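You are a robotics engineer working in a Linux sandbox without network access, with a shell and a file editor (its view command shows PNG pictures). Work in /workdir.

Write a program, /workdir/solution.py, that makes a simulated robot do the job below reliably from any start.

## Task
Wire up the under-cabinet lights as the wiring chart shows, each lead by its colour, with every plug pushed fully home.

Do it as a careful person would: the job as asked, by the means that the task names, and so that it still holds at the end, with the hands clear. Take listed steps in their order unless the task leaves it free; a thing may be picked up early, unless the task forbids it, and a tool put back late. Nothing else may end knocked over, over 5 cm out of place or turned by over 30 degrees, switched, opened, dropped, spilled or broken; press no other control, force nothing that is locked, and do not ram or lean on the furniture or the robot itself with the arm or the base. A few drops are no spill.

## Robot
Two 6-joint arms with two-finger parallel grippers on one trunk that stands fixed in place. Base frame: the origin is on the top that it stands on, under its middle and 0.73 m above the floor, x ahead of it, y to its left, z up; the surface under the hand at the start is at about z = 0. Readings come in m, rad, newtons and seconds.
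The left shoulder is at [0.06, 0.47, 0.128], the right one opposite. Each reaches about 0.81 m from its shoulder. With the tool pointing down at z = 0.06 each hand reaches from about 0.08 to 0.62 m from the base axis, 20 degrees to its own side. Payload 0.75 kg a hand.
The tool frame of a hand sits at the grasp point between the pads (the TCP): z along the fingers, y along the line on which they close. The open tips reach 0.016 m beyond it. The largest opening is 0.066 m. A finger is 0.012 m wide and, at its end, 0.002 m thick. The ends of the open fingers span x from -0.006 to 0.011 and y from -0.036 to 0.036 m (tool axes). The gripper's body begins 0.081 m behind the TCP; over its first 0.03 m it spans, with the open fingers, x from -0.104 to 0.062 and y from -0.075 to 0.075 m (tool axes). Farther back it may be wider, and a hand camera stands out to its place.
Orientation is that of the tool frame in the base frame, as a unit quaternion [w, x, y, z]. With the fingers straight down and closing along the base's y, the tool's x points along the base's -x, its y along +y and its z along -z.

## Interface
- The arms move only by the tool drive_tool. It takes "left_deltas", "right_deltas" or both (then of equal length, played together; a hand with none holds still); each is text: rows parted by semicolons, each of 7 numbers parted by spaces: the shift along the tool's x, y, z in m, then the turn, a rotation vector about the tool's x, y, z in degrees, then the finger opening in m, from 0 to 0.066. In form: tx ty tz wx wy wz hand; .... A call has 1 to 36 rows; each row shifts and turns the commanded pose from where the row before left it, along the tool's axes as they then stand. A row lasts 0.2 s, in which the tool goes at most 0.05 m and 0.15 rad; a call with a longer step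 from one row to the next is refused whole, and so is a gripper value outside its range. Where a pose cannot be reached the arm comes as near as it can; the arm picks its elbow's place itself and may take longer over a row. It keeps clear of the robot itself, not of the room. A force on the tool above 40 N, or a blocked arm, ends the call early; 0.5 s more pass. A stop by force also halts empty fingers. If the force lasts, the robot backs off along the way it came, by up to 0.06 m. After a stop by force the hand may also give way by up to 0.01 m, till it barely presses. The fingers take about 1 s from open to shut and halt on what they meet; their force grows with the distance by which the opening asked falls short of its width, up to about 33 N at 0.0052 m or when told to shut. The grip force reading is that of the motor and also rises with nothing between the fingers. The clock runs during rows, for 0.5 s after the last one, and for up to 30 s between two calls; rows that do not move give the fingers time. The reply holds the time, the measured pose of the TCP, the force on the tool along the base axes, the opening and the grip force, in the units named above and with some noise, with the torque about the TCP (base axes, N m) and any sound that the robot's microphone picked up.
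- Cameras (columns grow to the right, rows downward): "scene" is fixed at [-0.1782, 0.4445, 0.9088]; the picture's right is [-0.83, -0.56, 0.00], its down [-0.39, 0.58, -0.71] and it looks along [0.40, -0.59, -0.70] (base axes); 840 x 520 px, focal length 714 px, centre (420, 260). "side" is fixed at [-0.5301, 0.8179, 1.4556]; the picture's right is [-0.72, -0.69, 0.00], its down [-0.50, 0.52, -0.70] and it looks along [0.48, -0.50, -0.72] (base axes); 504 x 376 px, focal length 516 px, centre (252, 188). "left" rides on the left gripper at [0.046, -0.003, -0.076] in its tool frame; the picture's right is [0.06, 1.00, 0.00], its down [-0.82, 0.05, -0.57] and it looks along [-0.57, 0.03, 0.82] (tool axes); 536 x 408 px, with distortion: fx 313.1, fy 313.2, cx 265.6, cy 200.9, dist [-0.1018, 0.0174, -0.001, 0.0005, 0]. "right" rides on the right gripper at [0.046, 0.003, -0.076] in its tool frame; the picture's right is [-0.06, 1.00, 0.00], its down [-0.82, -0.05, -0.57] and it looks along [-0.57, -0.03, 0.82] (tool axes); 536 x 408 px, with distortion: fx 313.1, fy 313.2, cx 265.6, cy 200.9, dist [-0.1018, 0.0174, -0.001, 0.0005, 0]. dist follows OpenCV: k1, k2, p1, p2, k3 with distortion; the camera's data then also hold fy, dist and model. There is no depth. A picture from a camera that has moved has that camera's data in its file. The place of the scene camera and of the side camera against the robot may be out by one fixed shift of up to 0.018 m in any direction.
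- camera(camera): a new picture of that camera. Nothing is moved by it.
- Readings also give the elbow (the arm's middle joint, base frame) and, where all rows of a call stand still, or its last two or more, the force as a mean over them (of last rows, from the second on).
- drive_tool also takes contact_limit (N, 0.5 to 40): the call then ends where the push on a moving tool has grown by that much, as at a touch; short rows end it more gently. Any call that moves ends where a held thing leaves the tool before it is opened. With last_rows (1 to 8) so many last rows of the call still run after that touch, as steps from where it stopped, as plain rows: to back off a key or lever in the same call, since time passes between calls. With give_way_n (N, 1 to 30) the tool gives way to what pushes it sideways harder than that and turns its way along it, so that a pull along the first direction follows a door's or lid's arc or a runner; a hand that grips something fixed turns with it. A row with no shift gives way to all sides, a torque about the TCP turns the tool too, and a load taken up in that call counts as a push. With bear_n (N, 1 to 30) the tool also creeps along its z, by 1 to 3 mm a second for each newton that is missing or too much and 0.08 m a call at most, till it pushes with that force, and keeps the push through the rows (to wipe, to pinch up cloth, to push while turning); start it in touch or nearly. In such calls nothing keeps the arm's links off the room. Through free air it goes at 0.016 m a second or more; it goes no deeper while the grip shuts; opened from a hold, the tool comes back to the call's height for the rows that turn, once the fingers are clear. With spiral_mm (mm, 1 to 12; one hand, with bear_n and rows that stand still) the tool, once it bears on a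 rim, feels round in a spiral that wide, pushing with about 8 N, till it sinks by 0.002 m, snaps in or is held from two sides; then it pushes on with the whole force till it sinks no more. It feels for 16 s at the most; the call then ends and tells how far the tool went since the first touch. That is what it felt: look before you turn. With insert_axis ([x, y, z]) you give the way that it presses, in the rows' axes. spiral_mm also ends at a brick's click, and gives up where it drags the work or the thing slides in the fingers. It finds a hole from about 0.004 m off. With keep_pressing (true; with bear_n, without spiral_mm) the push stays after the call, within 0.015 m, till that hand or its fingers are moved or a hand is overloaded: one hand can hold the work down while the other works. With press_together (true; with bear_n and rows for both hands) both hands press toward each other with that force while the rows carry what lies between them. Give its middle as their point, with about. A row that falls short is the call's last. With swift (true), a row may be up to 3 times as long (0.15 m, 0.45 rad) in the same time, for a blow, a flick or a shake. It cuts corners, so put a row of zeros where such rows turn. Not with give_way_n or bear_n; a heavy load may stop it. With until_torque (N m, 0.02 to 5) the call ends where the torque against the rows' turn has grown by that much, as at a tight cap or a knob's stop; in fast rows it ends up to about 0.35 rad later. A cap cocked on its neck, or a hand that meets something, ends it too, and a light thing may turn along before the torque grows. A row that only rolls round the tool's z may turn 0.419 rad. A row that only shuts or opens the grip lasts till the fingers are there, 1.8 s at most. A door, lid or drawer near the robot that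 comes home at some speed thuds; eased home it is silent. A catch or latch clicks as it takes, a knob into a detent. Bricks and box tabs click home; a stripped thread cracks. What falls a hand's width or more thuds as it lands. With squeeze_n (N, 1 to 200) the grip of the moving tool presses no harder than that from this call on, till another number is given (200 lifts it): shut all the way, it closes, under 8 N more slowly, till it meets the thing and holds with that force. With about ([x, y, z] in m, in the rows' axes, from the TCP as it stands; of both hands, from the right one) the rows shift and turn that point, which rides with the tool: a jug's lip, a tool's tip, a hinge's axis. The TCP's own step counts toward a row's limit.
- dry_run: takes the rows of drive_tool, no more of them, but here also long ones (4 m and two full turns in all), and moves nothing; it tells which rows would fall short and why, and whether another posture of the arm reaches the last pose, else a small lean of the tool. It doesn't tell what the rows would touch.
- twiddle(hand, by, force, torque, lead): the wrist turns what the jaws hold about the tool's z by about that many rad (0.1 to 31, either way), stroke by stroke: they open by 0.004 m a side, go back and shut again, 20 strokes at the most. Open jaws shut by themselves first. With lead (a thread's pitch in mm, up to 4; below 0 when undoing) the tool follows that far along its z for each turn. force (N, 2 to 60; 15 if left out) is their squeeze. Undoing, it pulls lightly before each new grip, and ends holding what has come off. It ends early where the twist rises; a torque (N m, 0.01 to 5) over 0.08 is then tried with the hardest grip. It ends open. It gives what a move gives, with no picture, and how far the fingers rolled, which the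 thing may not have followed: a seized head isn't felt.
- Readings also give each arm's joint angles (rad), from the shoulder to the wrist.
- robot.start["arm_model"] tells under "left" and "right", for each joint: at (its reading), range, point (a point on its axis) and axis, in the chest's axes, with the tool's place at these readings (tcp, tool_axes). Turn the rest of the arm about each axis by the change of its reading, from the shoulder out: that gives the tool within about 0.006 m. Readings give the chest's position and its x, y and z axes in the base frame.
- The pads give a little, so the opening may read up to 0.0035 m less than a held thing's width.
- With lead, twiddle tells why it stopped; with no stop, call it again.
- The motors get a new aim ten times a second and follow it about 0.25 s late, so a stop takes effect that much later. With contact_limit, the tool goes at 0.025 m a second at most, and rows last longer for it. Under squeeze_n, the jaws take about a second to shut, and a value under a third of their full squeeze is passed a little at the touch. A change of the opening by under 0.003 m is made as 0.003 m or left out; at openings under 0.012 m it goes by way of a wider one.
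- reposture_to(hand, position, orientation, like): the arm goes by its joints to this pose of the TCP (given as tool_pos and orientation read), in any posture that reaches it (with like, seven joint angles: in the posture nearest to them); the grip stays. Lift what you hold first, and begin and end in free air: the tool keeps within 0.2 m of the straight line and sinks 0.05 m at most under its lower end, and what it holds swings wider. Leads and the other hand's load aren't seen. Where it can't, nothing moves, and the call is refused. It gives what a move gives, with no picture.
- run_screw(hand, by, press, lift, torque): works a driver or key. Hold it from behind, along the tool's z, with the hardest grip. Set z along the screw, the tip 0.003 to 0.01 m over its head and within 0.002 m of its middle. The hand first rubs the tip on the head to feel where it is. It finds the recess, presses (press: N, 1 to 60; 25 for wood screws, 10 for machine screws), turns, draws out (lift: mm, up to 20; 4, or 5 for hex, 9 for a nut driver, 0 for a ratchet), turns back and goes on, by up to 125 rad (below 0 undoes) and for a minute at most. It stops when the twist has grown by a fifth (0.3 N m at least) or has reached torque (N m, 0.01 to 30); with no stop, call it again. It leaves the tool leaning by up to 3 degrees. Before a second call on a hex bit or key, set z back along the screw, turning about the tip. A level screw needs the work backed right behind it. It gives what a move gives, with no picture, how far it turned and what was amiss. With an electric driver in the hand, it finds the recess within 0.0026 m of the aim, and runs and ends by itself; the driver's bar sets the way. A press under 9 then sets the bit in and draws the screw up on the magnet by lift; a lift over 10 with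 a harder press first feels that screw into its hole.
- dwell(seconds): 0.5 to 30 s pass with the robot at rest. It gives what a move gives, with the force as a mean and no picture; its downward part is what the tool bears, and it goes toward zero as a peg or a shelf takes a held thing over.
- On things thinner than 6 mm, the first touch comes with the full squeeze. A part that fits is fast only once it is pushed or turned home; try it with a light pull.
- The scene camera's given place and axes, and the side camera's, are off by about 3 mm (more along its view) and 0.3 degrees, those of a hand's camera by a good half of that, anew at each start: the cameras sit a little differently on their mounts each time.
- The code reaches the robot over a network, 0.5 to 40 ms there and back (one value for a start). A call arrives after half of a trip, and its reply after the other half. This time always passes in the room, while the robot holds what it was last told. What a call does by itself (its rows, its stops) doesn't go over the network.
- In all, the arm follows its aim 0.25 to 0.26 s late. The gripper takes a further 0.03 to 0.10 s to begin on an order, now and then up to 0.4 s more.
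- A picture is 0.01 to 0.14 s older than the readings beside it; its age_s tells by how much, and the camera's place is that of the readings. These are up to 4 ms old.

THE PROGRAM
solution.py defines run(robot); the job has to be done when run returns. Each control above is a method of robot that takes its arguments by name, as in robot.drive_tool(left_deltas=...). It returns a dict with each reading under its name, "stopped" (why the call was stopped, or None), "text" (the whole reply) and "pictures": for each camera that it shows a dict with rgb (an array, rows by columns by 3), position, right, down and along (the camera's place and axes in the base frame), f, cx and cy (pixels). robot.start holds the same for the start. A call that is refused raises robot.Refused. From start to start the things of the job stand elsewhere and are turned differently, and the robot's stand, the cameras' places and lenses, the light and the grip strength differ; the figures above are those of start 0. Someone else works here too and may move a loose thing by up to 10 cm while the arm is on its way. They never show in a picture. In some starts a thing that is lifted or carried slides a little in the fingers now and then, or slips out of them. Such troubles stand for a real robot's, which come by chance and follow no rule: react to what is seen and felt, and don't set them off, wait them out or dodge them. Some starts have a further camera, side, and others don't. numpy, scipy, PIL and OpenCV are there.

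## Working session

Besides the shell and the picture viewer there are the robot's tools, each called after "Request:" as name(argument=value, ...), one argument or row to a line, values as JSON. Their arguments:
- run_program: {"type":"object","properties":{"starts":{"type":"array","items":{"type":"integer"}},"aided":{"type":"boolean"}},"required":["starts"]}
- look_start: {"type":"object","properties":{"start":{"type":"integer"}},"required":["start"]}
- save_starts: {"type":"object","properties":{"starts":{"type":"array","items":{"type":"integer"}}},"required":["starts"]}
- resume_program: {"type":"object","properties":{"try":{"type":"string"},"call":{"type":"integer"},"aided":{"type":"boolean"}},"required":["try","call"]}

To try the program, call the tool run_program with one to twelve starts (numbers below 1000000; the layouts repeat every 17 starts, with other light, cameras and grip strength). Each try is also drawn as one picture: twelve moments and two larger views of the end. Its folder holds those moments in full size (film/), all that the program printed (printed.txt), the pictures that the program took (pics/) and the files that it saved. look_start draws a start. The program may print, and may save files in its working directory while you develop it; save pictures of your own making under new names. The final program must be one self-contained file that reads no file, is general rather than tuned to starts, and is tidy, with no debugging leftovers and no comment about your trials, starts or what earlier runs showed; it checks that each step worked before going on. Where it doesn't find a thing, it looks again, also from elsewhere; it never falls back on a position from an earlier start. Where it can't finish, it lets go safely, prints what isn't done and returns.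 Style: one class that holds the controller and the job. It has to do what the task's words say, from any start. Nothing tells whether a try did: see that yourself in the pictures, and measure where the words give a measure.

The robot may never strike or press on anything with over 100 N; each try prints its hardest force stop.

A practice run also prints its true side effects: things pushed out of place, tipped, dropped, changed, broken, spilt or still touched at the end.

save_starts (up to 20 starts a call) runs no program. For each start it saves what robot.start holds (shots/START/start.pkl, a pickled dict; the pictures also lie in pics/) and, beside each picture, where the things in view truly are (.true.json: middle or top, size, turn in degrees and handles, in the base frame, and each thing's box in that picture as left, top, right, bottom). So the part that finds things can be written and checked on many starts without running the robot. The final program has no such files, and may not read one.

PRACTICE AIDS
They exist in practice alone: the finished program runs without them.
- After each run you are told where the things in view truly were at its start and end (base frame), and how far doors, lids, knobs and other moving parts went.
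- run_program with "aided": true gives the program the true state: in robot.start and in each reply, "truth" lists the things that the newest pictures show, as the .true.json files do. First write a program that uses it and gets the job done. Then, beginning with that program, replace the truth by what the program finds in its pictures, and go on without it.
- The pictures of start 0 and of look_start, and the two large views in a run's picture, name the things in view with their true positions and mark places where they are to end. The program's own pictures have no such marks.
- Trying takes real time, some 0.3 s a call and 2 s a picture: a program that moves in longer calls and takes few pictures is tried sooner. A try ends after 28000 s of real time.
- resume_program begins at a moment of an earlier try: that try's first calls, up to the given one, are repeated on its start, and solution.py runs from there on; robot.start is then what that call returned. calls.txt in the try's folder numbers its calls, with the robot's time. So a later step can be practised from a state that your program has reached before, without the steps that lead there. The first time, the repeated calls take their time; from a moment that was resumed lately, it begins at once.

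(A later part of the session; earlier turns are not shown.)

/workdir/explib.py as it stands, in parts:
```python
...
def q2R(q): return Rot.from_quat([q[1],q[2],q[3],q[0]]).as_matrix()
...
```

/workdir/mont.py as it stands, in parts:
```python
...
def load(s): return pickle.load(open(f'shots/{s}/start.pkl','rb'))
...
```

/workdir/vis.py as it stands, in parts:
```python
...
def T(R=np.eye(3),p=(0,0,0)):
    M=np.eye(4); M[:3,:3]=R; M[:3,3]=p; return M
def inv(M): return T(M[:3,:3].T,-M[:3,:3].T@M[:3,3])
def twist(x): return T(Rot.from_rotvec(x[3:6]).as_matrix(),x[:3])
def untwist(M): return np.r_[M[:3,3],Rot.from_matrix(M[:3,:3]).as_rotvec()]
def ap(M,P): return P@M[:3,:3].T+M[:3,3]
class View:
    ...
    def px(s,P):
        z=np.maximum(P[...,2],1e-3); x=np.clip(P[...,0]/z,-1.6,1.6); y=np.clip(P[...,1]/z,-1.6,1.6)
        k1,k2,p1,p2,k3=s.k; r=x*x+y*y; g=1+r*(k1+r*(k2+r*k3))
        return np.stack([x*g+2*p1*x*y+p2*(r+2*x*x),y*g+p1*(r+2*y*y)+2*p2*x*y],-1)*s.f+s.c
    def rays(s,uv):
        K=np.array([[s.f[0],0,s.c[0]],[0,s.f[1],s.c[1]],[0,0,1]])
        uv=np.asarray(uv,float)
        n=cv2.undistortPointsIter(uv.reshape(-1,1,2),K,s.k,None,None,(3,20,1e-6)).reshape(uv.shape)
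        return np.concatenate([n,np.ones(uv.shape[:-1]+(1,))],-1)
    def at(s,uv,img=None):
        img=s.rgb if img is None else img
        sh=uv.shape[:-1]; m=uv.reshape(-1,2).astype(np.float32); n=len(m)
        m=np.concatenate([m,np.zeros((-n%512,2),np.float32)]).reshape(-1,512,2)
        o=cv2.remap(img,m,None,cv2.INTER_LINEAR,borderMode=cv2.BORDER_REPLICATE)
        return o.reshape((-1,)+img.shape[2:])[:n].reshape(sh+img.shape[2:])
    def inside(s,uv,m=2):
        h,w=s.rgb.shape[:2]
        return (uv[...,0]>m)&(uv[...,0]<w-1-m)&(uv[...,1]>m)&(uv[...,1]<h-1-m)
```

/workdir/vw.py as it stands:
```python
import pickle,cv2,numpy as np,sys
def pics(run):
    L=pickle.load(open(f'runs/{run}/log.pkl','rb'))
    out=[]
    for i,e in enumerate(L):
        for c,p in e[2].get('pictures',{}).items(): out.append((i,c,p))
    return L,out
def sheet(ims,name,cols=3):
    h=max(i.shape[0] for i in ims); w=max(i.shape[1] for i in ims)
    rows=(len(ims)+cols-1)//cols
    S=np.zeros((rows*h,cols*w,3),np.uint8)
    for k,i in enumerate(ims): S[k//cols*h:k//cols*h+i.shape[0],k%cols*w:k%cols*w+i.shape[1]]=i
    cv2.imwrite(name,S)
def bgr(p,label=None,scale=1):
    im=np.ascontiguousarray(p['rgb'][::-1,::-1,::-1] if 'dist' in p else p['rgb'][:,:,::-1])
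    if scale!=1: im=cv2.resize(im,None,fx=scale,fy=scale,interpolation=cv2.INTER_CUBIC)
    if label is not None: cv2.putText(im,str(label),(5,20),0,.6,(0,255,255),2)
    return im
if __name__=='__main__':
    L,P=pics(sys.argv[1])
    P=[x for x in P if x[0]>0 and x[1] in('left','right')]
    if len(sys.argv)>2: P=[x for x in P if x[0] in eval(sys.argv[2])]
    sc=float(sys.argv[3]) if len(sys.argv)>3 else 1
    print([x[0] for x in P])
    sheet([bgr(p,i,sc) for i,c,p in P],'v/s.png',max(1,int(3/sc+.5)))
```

```bash
cd /workdir; cat > rail.py <<'E'
from vis import *
from scipy.optimize import least_squares
COL=dict(white=(200,200,200),grey=(95,100,110),black=(22,22,24),wood=(140,110,62),table=(125,128,132))
P0=dict(zr=.008,xr=-.004,dr=.076,ry0=-.349,ry1=.349,zs=.02,r=.002,
  s_y0=.219,s_y1=.334,s_d=.058,s_h=.04, d_y0=.124,d_y1=.204,d_d=.052,d_h=.04, p_y0=-.06,p_y1=.10,p_d=.05,p_h=.04,
  l_w=.034,l_d=.068,l_h=.04,l0=-.115,l1=-.208,l2=-.302,k0=.26,k1=.184,k2=.144,k3=.08,k4=.04,k5=0.,k6=-.04)
def build(p):
    B=[('wood',(p['xr'],p['ry0'],0),(p['dr'],p['ry1'],p['zr']),.0003)]
    for m,k in(('black','s'),('grey','d'),('black','p')): B.append((m,(0,p[k+'_y0'],p['zr']),(p[k+'_d'],p[k+'_y1'],p[k+'_h']),p['r']))
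    for k in('l0','l1','l2'): B.append(('white',(0,p[k]-p['l_w'],p['zr']),(p['l_d'],p[k]+p['l_w'],p['l_h']),p['r']))
    S=np.array([[0,p[k],p['zs']] for k in('k0','k1','k2','k3','k4','k5','k6','l0','l1','l2')])
    return dict(lo=np.array([b[1] for b in B]),hi=np.array([b[2] for b in B]),r=np.array([b[3] for b in B]),col=np.array([COL[b[0]] for b in B]+[COL['table']],float),S=S)
SHADE=[22,100,100,22,22,22,22,200,200,200]
def cast(m,eye,P):
    d=P-eye; d=np.where(np.abs(d)<1e-9,1e-9,d)
    a=(m['lo'][None]-eye)/d[:,None]; b=(m['hi'][None]-eye)/d[:,None]
    t0=np.minimum(a,b).max(2); t1=np.maximum(a,b).min(2)
    t=np.where((t0<t1)&(t0>0),t0,np.inf)
    return np.where(np.isfinite(t.min(1)),t.argmin(1),-1)
def edge_ids(m,eye,step=.005):
    out=[]
    for k,(lo,hi) in enumerate(zip(m['lo'],m['hi'])):
        for a in range(3):
            b,c=(a+1)%3,(a+2)%3
            for sb in(0,1):
                for sc in(0,1):
                    vb=eye[b]>hi[b] if sb else eye[b]<lo[b]; vc=eye[c]>hi[c] if sc else eye[c]<lo[c]
                    if vb==vc: continue
                    Ln=hi[a]-lo[a]; n=max(1,int((Ln-.006)/step)+1)
                    for t in .5+(np.arange(n)-(n-1)/2)*step/Ln:
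                        f=np.zeros(3); f[a]=t; f[b]=sb; f[c]=sc; out.append([k,a,*f])
    return np.array(out)
def edge_pts(m,eye,ids):
    k=ids[:,0].astype(int); ax=np.eye(3)[ids[:,1].astype(int)]; f=ids[:,2:]
    r=m['r'][k][:,None]; out=(2*f-1)*(1-ax)
    P=m['lo'][k]+f*(m['hi'][k]-m['lo'][k])-r*out
    n=np.cross(ax,P-eye); n/=np.linalg.norm(n,axis=1,keepdims=True); n*=np.sign((n*out).sum(1))[:,None]
    return P+r*n,ax,n
FING=np.array([[.0065,0,.016],[-.0032,0,.016],[-.02,.002,-.055],[-.03,.004,-.075],[-.03,.09,-.075],[.0113,.09,-.027],[.0113,.0264,-.027]])
def finger_mask(v,cam_in_tool,op,grow=7):
    m=np.zeros(v.rgb.shape[:2],np.uint8)
    for s in(1,-1):
        P=(FING+[0,op/2,0])*[1,s,1]
        P=np.concatenate([np.linspace(a,b,8) for a,b in zip(P,np.roll(P,-1,0))])
        cv2.fillPoly(m,[v.px(ap(inv(cam_in_tool),P)).round().astype(np.int32)],1)
    return cv2.dilate(m,cv2.getStructuringElement(cv2.MORPH_ELLIPSE,(2*grow+1,)*2)).astype(np.float32)
def peak(a,b,c): return np.clip(.5*(a-c)/np.minimum(a-2*b+c,-1e-9),-1,1)
def find_edges(v,m,C,reach,mask):
    eye=C[:3,3]; W=inv(C); ids=edge_ids(m,eye); P,ax,n=edge_pts(m,eye,ids); k=ids[:,0].astype(int)
    bg=cast(m,eye,P+.002*n); dc=m['col'][k]-m['col'][bg]
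    Pc=ap(W,P); uv=v.px(Pc); t=v.px(ap(W,P+1e-3*ax))-uv; tl=np.linalg.norm(t,axis=1,keepdims=True); t/=tl+1e-9
    nn=np.c_[-t[:,1],t[:,0]]; nn*=np.sign((nn*(v.px(ap(W,P+1e-3*n))-uv)).sum(1))[:,None]
    ok=(cast(m,eye,P-.001*n)==k)&(cast(m,eye,P+.004*n)==bg)&(Pc[:,2]>.04)&v.inside(uv,reach+3)&(np.linalg.norm(dc,axis=1)>50)&~((bg<0)&(m['col'][k,2]>90))&(tl[:,0]>.25)
    ok&=np.abs(Pc[:,:2]).max(1)<1.3*Pc[:,2]
    s=np.arange(-reach-3,reach+3.1,.5)
    G=uv[:,None,None]+nn[:,None,None]*s[None,:,None,None]+t[:,None,None]*np.array([-1.5,0,1.5])[None,None,:,None]
    ok&=v.at(G[:,::2,1],mask).max(1)<.5
    w=dc/np.linalg.norm(dc+1e-9,axis=1,keepdims=True)
    prof=(v.at(G).mean(2)*w[:,None]).sum(2)
    g=-ndi.gaussian_filter1d(prof,1.5,axis=1,order=1)[:,5:-5]*2; s=s[5:-5]
    j=(g*(1-.4*(s/reach)**2))[:,1:-1].argmax(1)+1; i=np.arange(len(j))
    ok&=(g[i,j]>3)&(g[i,j]>=g[i,j-1]*.97)&(g[i,j]>=g[i,j+1]*.97)
    off=s[j]+.5*peak(g[i,j-1],g[i,j],g[i,j+1])
    return dict(ids=ids[ok],uv=(uv+off[:,None]*nn)[ok],n=nn[ok],g=g[i,j][ok],bg=bg[ok])
def find_sockets(v,m,C,reach,mask):
    W=inv(C); out=[]; grey=v.rgb.mean(2)
    for i,S in enumerate(m['S']):
        c=ap(W,S); uv=v.px(c)
        if c[2]<.04 or np.abs(c[:2]).max()>1.2*c[2] or not v.inside(uv,12): continue
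        J=np.column_stack([v.px(ap(W,S+d))-uv for d in([0,1e-3,0],[0,0,1e-3])])
        sv=np.linalg.svd(J)[1]
        if sv[1]<.55: continue
        n=int(np.ceil(reach/sv[1]/.25))+2; a=np.arange(-24-n,25+n)*.00025
        Y,Z=np.meshgrid(a,a); G=v.px(ap(W,S+np.stack([0*Y,Y,Z],-1)))
        a=np.arange(-24,25)*.25; r=np.hypot(*np.meshgrid(a,a))
        tp=np.where(r<RH,8,np.where(r<RR,max(SHADE[i]*.85,125),SHADE[i])).astype(np.float32)
        tp=ndi.gaussian_filter(tp,.8/np.linalg.norm(J,axis=0)[::-1]/.25,mode='nearest')
        R=cv2.matchTemplate(v.at(G,grey),tp,cv2.TM_CCOEFF_NORMED)
        a,b=np.unravel_index(R[1:-1,1:-1].argmax(),(2*n-1,2*n-1)); a+=1;b+=1
        if R[a,b]<.7: continue
        q=S+np.array([0,b-n+peak(*R[a,b-1:b+2]),a-n+peak(*R[a-1:a+2,b])])*.00025
        uv=v.px(ap(W,q))
        if v.at(uv[None],mask)[0]>.5: continue
        out.append([i,*uv,R[a,b]])
    return np.array(out).reshape(-1,4)
RH,RR=3.3,4.2
def resid(v,m,C,E,K):
    W=inv(C)
    e=((v.px(ap(W,edge_pts(m,C[:3,3],E['ids'])[0]))-E['uv'])*E['n']).sum(1) if len(E['ids']) else np.zeros(0)
    k=(v.px(ap(W,m['S'][K[:,0].astype(int)]))-K[:,1:3]).ravel()
    return e,k
def track(v,m,C,mask,reaches=(10,6,4,3),prior=(.02,.1)):
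    C0=C
    for reach in reaches:
        E=find_edges(v,m,C,reach,mask); K=find_sockets(v,m,C,reach,mask)
        for it in range(4):
            def f(x):
                Cx=C@twist(x); e,k=resid(v,m,Cx,E,K)
                return np.r_[e,k]
            r=f(np.zeros(6)); J=np.column_stack([(f(d*1e-5)-r)/1e-5 for d in np.eye(6)])
            sc=max(.6,reach/4*.7**it)
            w=np.r_[np.ones(len(E['ids'])),np.full(2*len(K),12.)]/(1+(r/sc)**2)
            Pw=np.diag(1/np.repeat(prior,3)**2)
            H=J.T@(J*w[:,None])+Pw
            C=C@twist(-np.linalg.solve(H,J.T@(w*r)+Pw@untwist(inv(C0)@C)))
    return C,E,K,np.linalg.inv(H)
def surface(m,eye,step=.008):
    pts=[]
    for x in np.arange(-.03,.085,step):
        for y in np.arange(-.37,.37,step): pts.append([x,y,0])
    for z in(.004,.012,.028,.036):
        for y in np.arange(-.37,.37,step): pts.append([0,y,z])
    for x in np.arange(.004,.06,step):
        for y in np.arange(-.37,.37,step): pts.append([x,y,.04])
    P=np.array(pts); k=cast(m,eye,P)
    ok=(k>=0)|((P[:,0]<0)&(P[:,2]==0))
    P,k=P[ok],k[ok]
    return P,m['col'][k]
def feat(c): return np.stack([c.mean(-1),2.5*(c[...,0]-c[...,2])],-1)
def coarse(v,m,C,mask,span=9,blur=3):
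    P,c=surface(m,C[:3,3]); Pc=ap(inv(C),P); ok=(Pc[:,2]>.04)&(np.abs(Pc[:,:2]).max(1)<1.1*Pc[:,2])
    sel=np.random.default_rng(0).permutation(np.flatnonzero(ok))[:500]; Pc=Pc[sel]; c=feat(c[sel])
    img=np.dstack([feat(cv2.GaussianBlur(v.rgb,(0,0),blur)),1-mask]).astype(np.float32)
    best=np.zeros(3)
    for sp,n in((span,13),(1.5,7)):
        a=np.linspace(-sp,sp,n); X=best+np.stack(np.meshgrid(a,a,a[::2]),-1).reshape(-1,3)
        R=Rot.from_rotvec(X,degrees=True).as_matrix()
        uv=v.px(np.einsum('nj,hjk->hnk',Pc,R)); s=v.at(uv,img); w=(s[...,2]*v.inside(uv))[...,None]; s=s[...,:2]
        nw=w.sum(1,keepdims=True)+1e-6
        a=s-(s*w).sum(1,keepdims=True)/nw; b=c-(c*w).sum(1,keepdims=True)/nw
        sc=(a*b*w).sum((1,2))/np.sqrt((a*a*w).sum((1,2))*(b*b*w).sum((1,2))+1e-6)*(nw[:,0,0]>60)
        best=X[sc.argmax()]
    return C@T(Rot.from_rotvec(best,degrees=True).as_matrix()),sc.max()
def draw(v,m,C,E,K,scale=1.5):
    im=cv2.resize(v.rgb[:,:,::-1].astype(np.uint8),None,fx=scale,fy=scale,interpolation=cv2.INTER_CUBIC)
    e,k=resid(v,m,C,E,K)
    for u,r in zip(E['uv'],e): cv2.circle(im,tuple(((u+.5)*scale).astype(int)),1,(0,255,0) if abs(r)<1 else (0,0,255),-1)
    for u in v.px(ap(inv(C),m['S'])): cv2.circle(im,tuple(((u+.5)*scale).astype(int)),2,(255,0,255),-1)
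    for u in K: cv2.circle(im,tuple(((u[1:3]+.5)*scale).astype(int)),12,(255,255,0),1)
    return np.ascontiguousarray(im[::-1,::-1])
E
cat > cal1.py <<'E'
from rail import *
from vw import *
from explib import q2R
import time,os
def shots(run):
    L,P=pics(run); out=[]; last=None
    for i,e in enumerate(L):
        if 'right_tool_pos' in e[2]: last=e[2]
        for c,p in e[2].get('pictures',{}).items():
            if c in('left','right') and i>0: out.append((i,c,p,last))
    return L,out
if __name__=='__main__':
  p=pickle.load(open('params.pkl','rb')) if os.path.exists('params.pkl') else P0
  m=build(p); res={}
  for run in sys.argv[1:]:
    L,S=shots(run); ims=[]; corr=np.eye(4); rail=T(p=[.46,-.215,0]); prev=None
    for i,c,pic,o in S:
        if c=='right' and 44<i<75 and run.startswith('003'): continue
        v=View(pic); tool=T(q2R(o[c+'_orientation']),o[c+'_tool_pos']); mask=finger_mask(v,inv(tool)@v.read,o[c+'_opening'])
        if c!=prev: corr=np.eye(4)
        t=time.time(); C=inv(rail)@v.read@corr
        C,sc=coarse(v,m,C,mask,span=9 if c!=prev else 5); prev=c
        C,E,K,cov=track(v,m,C,mask,(14,10,6,4,3,3)); e,k=resid(v,m,C,E,K)
        good=len(K)>=2 and np.mean(np.abs(e)<1)>.5
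        if good:
            if i<=2: rail[:2,3]+=(v.read[:3,3]-(rail@C)[:3,3])[:2]
            corr=inv(v.read)@rail@C; res[run,i]=dict(C=C,hand=c)
        d=untwist(rail@C@inv(v.read))
        print(run,i,c,'sc %.2f'%sc,len(e),'%.2f'%np.mean(np.abs(e)<1),len(K),'%.2f'%np.sqrt(np.mean(k**2) if len(k) else 0),((rail@C)[:3,3]-v.read[:3,3]).round(4)*1000,np.degrees(d[3:]).round(2),'%.1fs'%(time.time()-t),good)
        ims.append(draw(v,m,C,E,K,1))
    sheet(ims[::2][:12],'v/s.png',4)
  pickle.dump(res,open('poses.pkl','wb'))
E
python3 cal1.py 003_start0
```

```text
003_start0 2 right sc 0.68 394 0.73 0 0.00 [45.6 11.1 17.5] [-4.23  5.21 -0.94] 0.7s False
003_start0 4 right sc 0.78 221 0.79 5 0.26 [ 6.6 -4.9  1. ] [-3.36  0.52  0.69] 0.7s True
003_start0 6 right sc 0.71 270 0.75 7 0.37 [ 9.8 -1.   0.7] [-1.73 -0.73  0.39] 0.8s True
003_start0 8 right sc 0.68 149 0.79 3 0.19 [-17.4  -2.9 -25.7] [ -0.17 -11.18   1.76] 0.6s True
003_start0 10 right sc 0.86 149 0.79 6 0.46 [-13.1   2.1 -26.5] [ -1.38 -11.1    1.24] 0.6s True
003_start0 12 right sc 0.78 126 0.80 6 0.68 [-10.2   0.4 -22.2] [-1.77 -9.05  1.59] 0.4s True
003_start0 14 right sc 0.85 150 0.85 5 0.57 [ -3.9  -1.9 -14.1] [-2.16 -5.29  1.75] 0.3s True
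003_start0 16 right sc 0.81 149 0.69 4 0.34 [ -4.4  -4.6 -12.9] [-2.63 -3.91  2.03] 0.3s True
003_start0 18 right sc 0.75 104 0.78 2 0.22 [ -2.3 -10.  -10.8] [-1.9  -1.36  3.3 ] 0.3s True
003_start0 20 right sc 0.71 57 0.70 1 0.17 [  0.6 -10.4  -9.6] [-1.38 -1.35  3.37] 0.3s False
003_start0 22 right sc 0.73 76 0.76 1 0.01 [ -3.2  -4.2 -17.7] [-2.83 -5.36  1.91] 0.3s False
003_start0 24 right sc 0.80 77 0.90 1 0.14 [-0.2 -2.5 -9.8] [-2.84 -2.9   1.74] 0.3s False
003_start0 26 right sc 0.84 84 0.82 1 0.02 [-12.5  -5.5 -25.4] [ -1.75 -10.98   3.15] 0.3s False
003_start0 28 right sc 0.83 91 0.95 0 0.00 [-15.3  -9.9 -24.9] [ -2.22 -11.4    1.64] 0.6s False
003_start0 30 right sc 0.86 92 0.72 3 2.02 [ 2.7  0.3 -8.6] [-2.14 -3.07  1.06] 0.5s True
003_start0 32 right sc 0.78 94 0.79 2 0.67 [  6.    9.2 -10.2] [-4.06 -2.83 -1.59] 0.3s True
003_start0 34 right sc 0.61 95 0.88 0 0.00 [ 10.1  -6.  -21.6] [ 0.2  -7.88  3.42] 0.3s False
003_start0 36 right sc 0.75 65 0.60 3 1.62 [  3.9  13.  -31.5] [ -2.45 -13.26  -2.32] 0.3s True
003_start0 38 right sc 0.75 97 0.90 0 0.00 [ 10.2  -5.7 -28.4] [ -1.57 -10.38   1.92] 0.6s False
003_start0 40 right sc 0.81 79 0.81 1 0.13 [  4.3  -5.5 -30.3] [ -1.19 -11.31   3.64] 0.5s False
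003_start0 42 right sc 0.79 62 0.60 2 0.08 [  8.6  10.7 -21.5] [-4.52 -5.68 -2.85] 0.3s True
003_start0 44 right sc 0.73 71 0.82 0 0.00 [ 11.5   8.6 -13.7] [-4.41 -1.82 -0.89] 0.3s False
003_start0 78 left sc 0.65 209 0.78 0 0.00 [42.1 11.1 14.2] [-3.92  9.    1.13] 0.3s False
003_start0 80 left sc 0.74 133 0.86 3 0.07 [-17.3  -6.2 -27.6] [-1.79 -7.55  2.98] 0.3s True
003_start0 82 left sc 0.84 87 0.91 0 0.00 [  3.6  -8.  -22.2] [-2.14 -5.33  2.68] 0.3s False
003_start0 84 left sc 0.83 94 0.55 2 0.13 [-10.4   1.4 -48.3] [ -3.12 -16.73  -0.02] 0.3s True
003_start0 86 left sc 0.85 67 0.93 0 0.00 [ 17.1 -14.2 -32.8] [-2.71 -6.58  1.88] 0.4s False
003_start0 88 left sc 0.70 47 0.89 0 0.00 [-14.8   6.8 -46.9] [ -2.01 -16.08   2.56] 0.6s False
```

View /workdir/v/s.png

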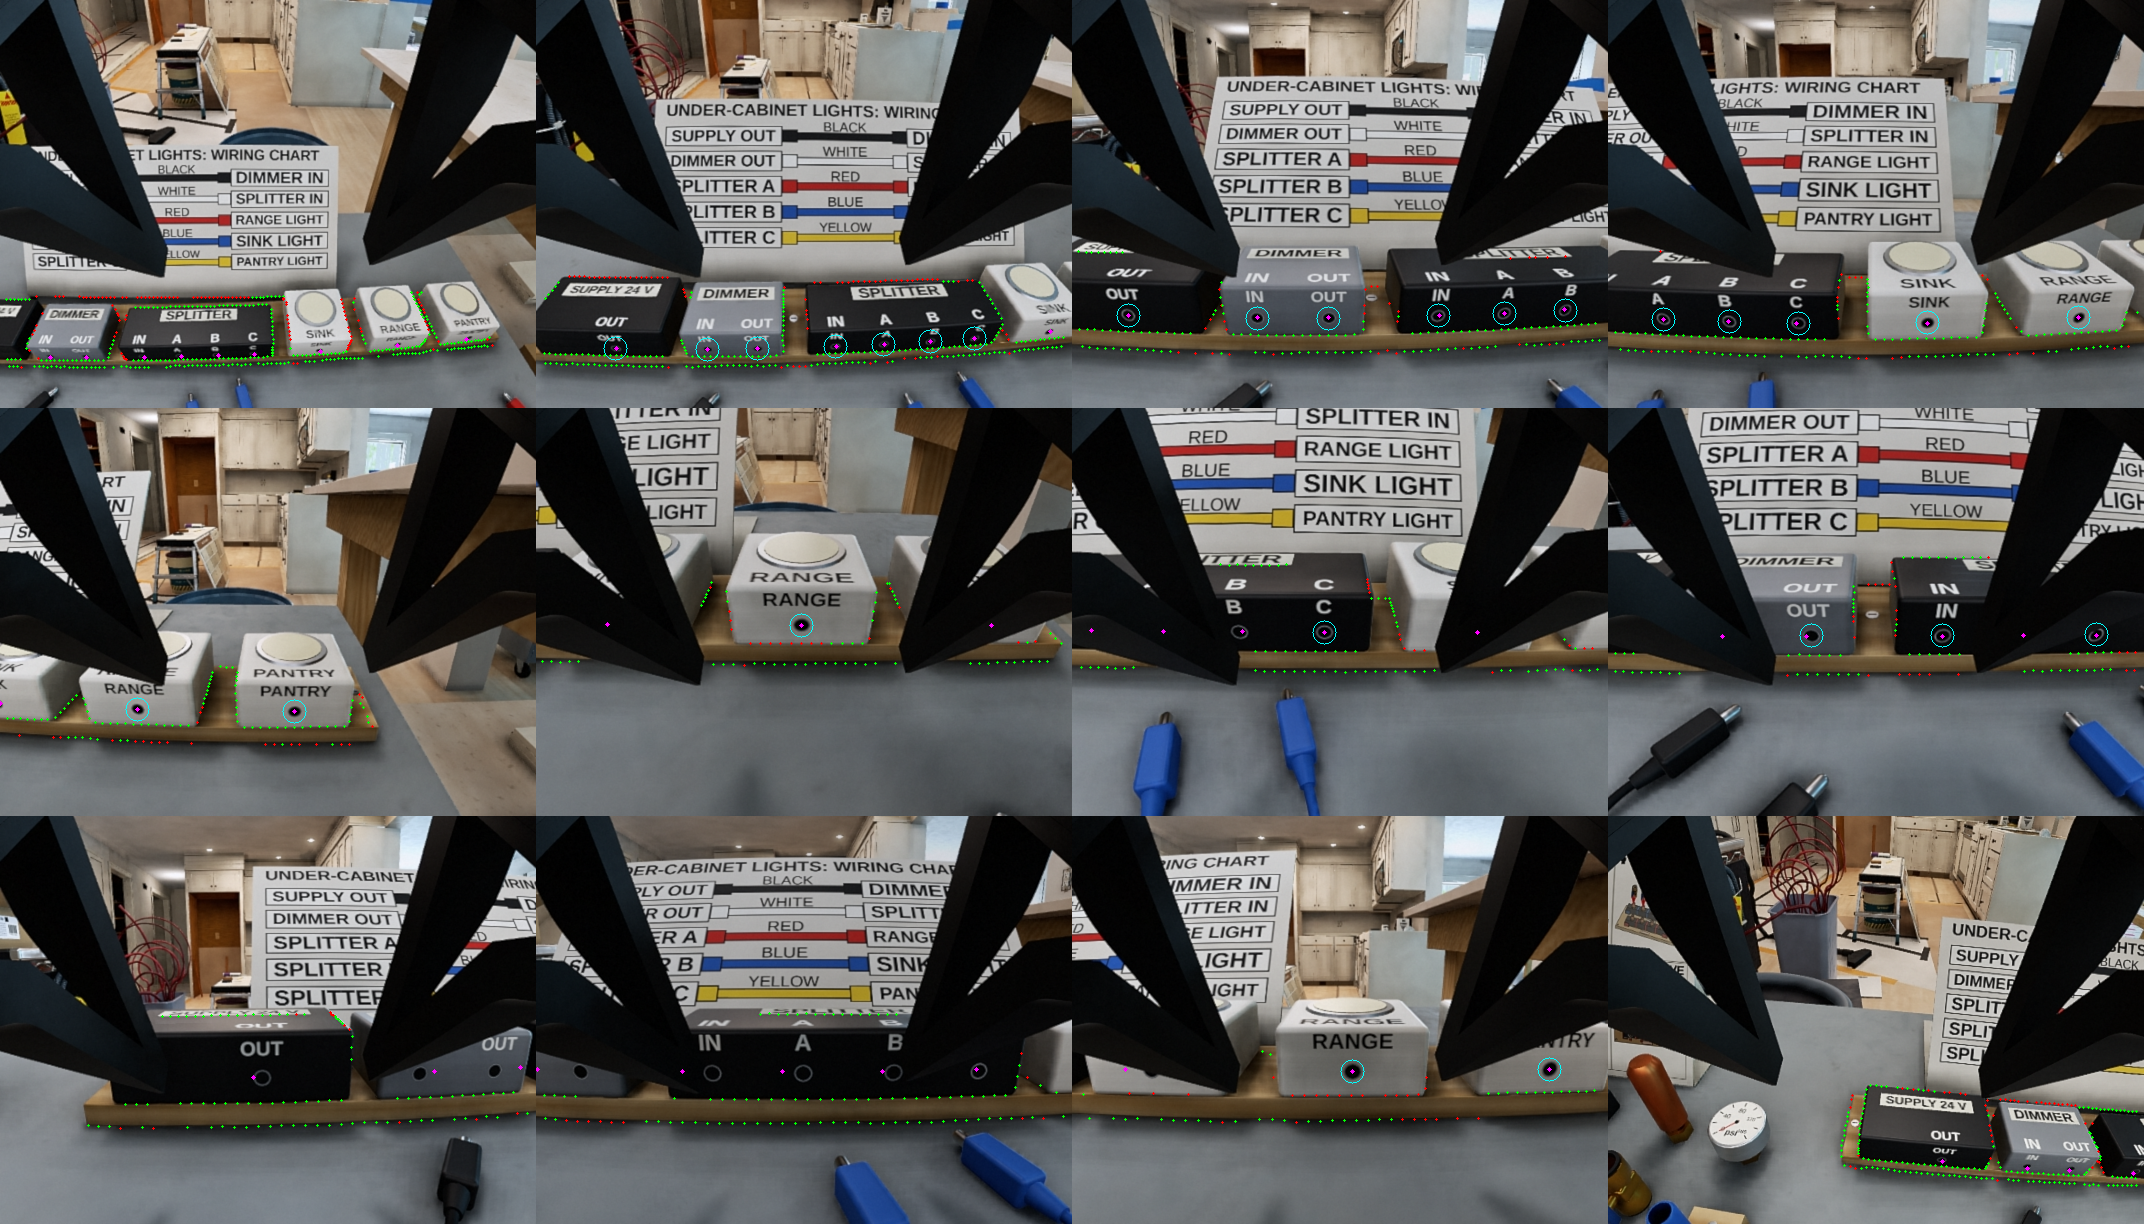

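```bash
cd /workdir; cat > cal2.py <<'E'
from rail import *
from cal1 import shots
from vw import *
from explib import q2R
import time,os,itertools
from scipy.sparse import lil_matrix
def prep(run,m,skip=lambda i,c:False):
    L,S=shots(run); F=[]; sift=cv2.SIFT_create(1500,contrastThreshold=.02)
    corr=np.eye(4); rail=T(p=[.46,-.215,0]); prev=None
    for i,c,pic,o in S:
        if skip(i,c): continue
        v=View(pic); tool=T(q2R(o[c+'_orientation']),o[c+'_tool_pos']); mask=finger_mask(v,inv(tool)@v.read,o[c+'_opening'])
        if c!=prev: corr=np.eye(4)
        C=inv(rail)@v.read@corr
        first=not F
        if first:
            best=max((coarse(v,m,T(Rot.from_euler('z',a,degrees=True).as_matrix(),[dx,0,0])@C,mask,9) for dx in(-.02,0,.02) for a in (0,)),key=lambda t:t[1]); C=best[0]
        else: C,sc=coarse(v,m,C,mask,span=9 if c!=prev else 5)
        prev=c
        for reach in(20,10):
            K=find_sockets(v,m,C,reach,finger_mask(v,inv(tool)@v.read,o[c+'_opening'],9))
            if len(K):
                C0=C; x=least_squares(lambda x:np.r_[(v.px(ap(inv(C0@twist(x)),m['S'][K[:,0].astype(int)]))-K[:,1:3]).ravel(),x[:3]/.005,x[3:]/.03],np.zeros(6),loss='soft_l1').x; C=C0@twist(x)
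        if len(K)>=3: corr=inv(v.read)@rail@C; corr[:3,3]*=.5
        kp,de=sift.detectAndCompute(cv2.cvtColor(pic['rgb'],cv2.COLOR_RGB2GRAY),(mask<.5).astype(np.uint8))
        F.append(dict(i=i,hand=c,v=v,mask=mask,C=C,K=K,o=o,kp=v.rays(np.array([k.pt for k in kp])-.25),de=de,tool=tool))
    M=[]; bf=cv2.BFMatcher()
    for a,b in itertools.combinations(range(len(F)),2):
        if np.linalg.norm(F[a]['C'][:3,3]-F[b]['C'][:3,3])>.25: continue
        mm=[x for x,y in bf.knnMatch(F[a]['de'],F[b]['de'],k=2) if x.distance<.72*y.distance]
        if len(mm)<15: continue
        A=F[a]['kp'][[x.queryIdx for x in mm]]; B=F[b]['kp'][[x.trainIdx for x in mm]]
        ok=np.abs(epi(F[a]['C'],F[b]['C'],A,B))<25
        A,B=A[ok],B[ok]
        if len(A)<15: continue
        E,inl=cv2.findEssentialMat(A[:,:2].copy(),B[:,:2].copy(),np.eye(3),cv2.RANSAC,.999,.8/313)
        if inl is None or inl.sum()<15: continue
        k=np.random.default_rng(0).permutation(np.flatnonzero(inl))[:50]; M.append((a,b,A[k],B[k]))
    return F,M
def epi(Ca,Cb,A,B):
    t=Cb[:3,3]-Ca[:3,3]; t=t/np.linalg.norm(t); a=A@Ca[:3,:3].T; b=B@Cb[:3,:3].T
    na=np.cross(t,b)@Ca[:3,:3]; nb=np.cross(t,a)@Cb[:3,:3]
    return 313*(A*na).sum(1)/np.sqrt((na[:,:2]**2).sum(1)+(nb[:,:2]**2).sum(1))
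def solve(runs,p,free,iters=6,edges=False,sc=1):
    # runs: list of (F,M)
    idx={};n=len(free)
    for r,(F,M) in enumerate(runs):
        for a in range(len(F)): idx[r,a]=n; n+=6
    for it in range(iters):
        m=build(p); ms=[build({**p,k:p[k]+1e-5}) for k in free]
        H=np.zeros((n,n)); g=np.zeros(n); stat=[[],[],[]]
        def add(cols,r,J,w):
            H[np.ix_(cols,cols)]+=J.T@(J*w[:,None]); g[cols]+=J.T@(w*r)
        for r,(F,M) in enumerate(runs):
            for a,f in enumerate(F):
                E=f['E'] if edges else dict(ids=np.zeros((0,5)))
                fn=lambda m,x:np.concatenate(resid(f['v'],m,f['C']@twist(x),E,f['K']))
                r0=fn(m,np.zeros(6)); ne=len(E['ids'])
                if len(r0):
                    J=np.column_stack([(fn(mm,np.zeros(6))-r0)/1e-5 for mm in ms]+[(fn(m,d*1e-5)-r0)/1e-5 for d in np.eye(6)])
                    w=np.r_[np.ones(ne)*.5,np.full(len(r0)-ne,20.)]/(1+(r0/sc)**2)
                    add(list(range(len(free)))+list(range(idx[r,a],idx[r,a]+6)),r0,J,w); stat[0]+=list(r0[:ne]); stat[1]+=list(r0[ne:])
                c=list(range(idx[r,a],idx[r,a]+6)); H[c,c]+=1/np.repeat([.02,.1],3)**2
                # table height gauge: weak pull of camera pitch to reading
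                d=untwist(inv(f['v'].read)@T(p=[.46,-.215,0])@f['C']); H[c[3:],c[3:]]+=1/.1**2; g[c[3:]]+=d[3:]/.1**2
            for a,b,A,B in M:
                fn=lambda x:epi(F[a]['C']@twist(x[:6]),F[b]['C']@twist(x[6:]),A,B)
                r0=fn(np.zeros(12)); J=np.column_stack([(fn(d*1e-6)-r0)/1e-6 for d in np.eye(12)])
                add(list(range(idx[r,a],idx[r,a]+6))+list(range(idx[r,b],idx[r,b]+6)),r0,J,1/(1+(r0/sc)**2)); stat[2]+=list(r0)
        c=list(range(len(free))); H[c,c]+=1/.005**2
        dx=-np.linalg.solve(H,g)
        for j,k in enumerate(free): p[k]+=dx[j]
        for (r,a),j in idx.items(): runs[r][0][a]['C']=runs[r][0][a]['C']@twist(dx[j:j+6])
    print('median |r| edge,sock,epi',[np.median(np.abs(s)).round(3) if len(s) else 0 for s in stat],[len(s) for s in stat],flush=True)
    return p
if __name__=='__main__':
    p=dict(P0); names=['003_start0','003_start1','003_start5','003_start8']
    runs=[prep(r,build(p),lambda i,c:c=='right' and 44<i<75) for r in names]
    print([(len(F),len(M),[len(f['K']) for f in F]) for F,M in runs])
    fr=['k1','k2','k3','k4','k5','k6','l0','l1']
    for sc in(8,3,1): p=solve(runs,p,fr,3,sc=sc)
    fr=[k for k in p if k not in('k0','l2')]
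    for reach in(8,6,4,3,3):
        m=build(p)
        for F,M in runs:
            for f in F: f['E']=find_edges(f['v'],m,f['C'],reach,f['mask']); f['K']=find_sockets(f['v'],m,f['C'],reach+2,f['mask'])
        p=solve(runs,p,fr,3,True,max(.5,reach/5))
    print({k:round(float(v),4) for k,v in p.items()})
    pickle.dump(p,open('params.pkl','wb')); pickle.dump(dict(zip(names,runs)),open('ba.pkl','wb'))
    m=build(p); sheet([draw(f['v'],m,f['C'],f['E'],f['K'],1)[120:] for f in runs[0][0][::2]][:12],'v/s.png',3)
E
time python3 cal2.py
```

```text
[(28, 178, [0, 5, 7, 3, 6, 6, 5, 4, 2, 1, 1, 1, 1, 0, 3, 1, 3, 3, 4, 3, 2, 0, 3, 3, 1, 2, 1, 1]), (28, 172, [0, 5, 7, 4, 5, 5, 5, 3, 2, 1, 1, 1, 1, 2, 2, 2, 2, 2, 2, 2, 2, 1, 3, 3, 2, 2, 1, 0]), (28, 166, [0, 5, 7, 4, 6, 6, 5, 4, 2, 1, 1, 1, 1, 2, 2, 2, 1, 2, 2, 2, 2, 1, 3, 3, 0, 1, 1, 1]), (28, 169, [0, 5, 7, 4, 7, 6, 5, 3, 2, 1, 1, 1, 1, 2, 2, 2, 1, 1, 2, 2, 2, 1, 3, 3, 2, 1, 1, 0])]
median |r| edge,sock,epi [0, np.float64(0.284), np.float64(0.338)] [0, 552, 28627]
median |r| edge,sock,epi [0, np.float64(0.183), np.float64(0.263)] [0, 552, 28627]
median |r| edge,sock,epi [0, np.float64(0.076), np.float64(0.185)] [0, 552, 28627]
median |r| edge,sock,epi [np.float64(0.489), np.float64(0.091), np.float64(0.172)] [15076, 572, 28627]
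median |r| edge,sock,epi [np.float64(0.423), np.float64(0.069), np.float64(0.16)] [15943, 570, 28627]
median |r| edge,sock,epi [np.float64(0.342), np.float64(0.058), np.float64(0.152)] [15608, 570, 28627]
median |r| edge,sock,epi [np.float64(0.29), np.float64(0.047), np.float64(0.145)] [15171, 566, 28627]
median |r| edge,sock,epi [np.float64(0.281), np.float64(0.046), np.float64(0.143)] [15232, 562, 28627]
{'zr': 0.0107, 'xr': -0.0008, 'dr': 0.0803, 'ry0': -0.354, 'ry1': 0.3499, 'zs': 0.025, 'r': 0.0045, 's_y0': 0.2171, 's_y1': 0.3335, 's_d': 0.0614, 's_h': 0.0473, 'd_y0': 0.1231, 'd_y1': 0.2044, 'd_d': 0.0564, 'd_h': 0.0464, 'p_y0': -0.0639, 'p_y1': 0.1034, 'p_d': 0.0516, 'p_h': 0.0452, 'l_w': 0.0348, 'l_d': 0.0701, 'l_h': 0.0459, 'l0': -0.1154, 'l1': -0.2087, 'l2': -0.302, 'k0': 0.26, 'k1': 0.1841, 'k2': 0.1435, 'k3': 0.0806, 'k4': 0.04, 'k5': -0.0006, 'k6': -0.0413}
real	1m41.727s
user	1m30.210s
sys	0m4.260s
```

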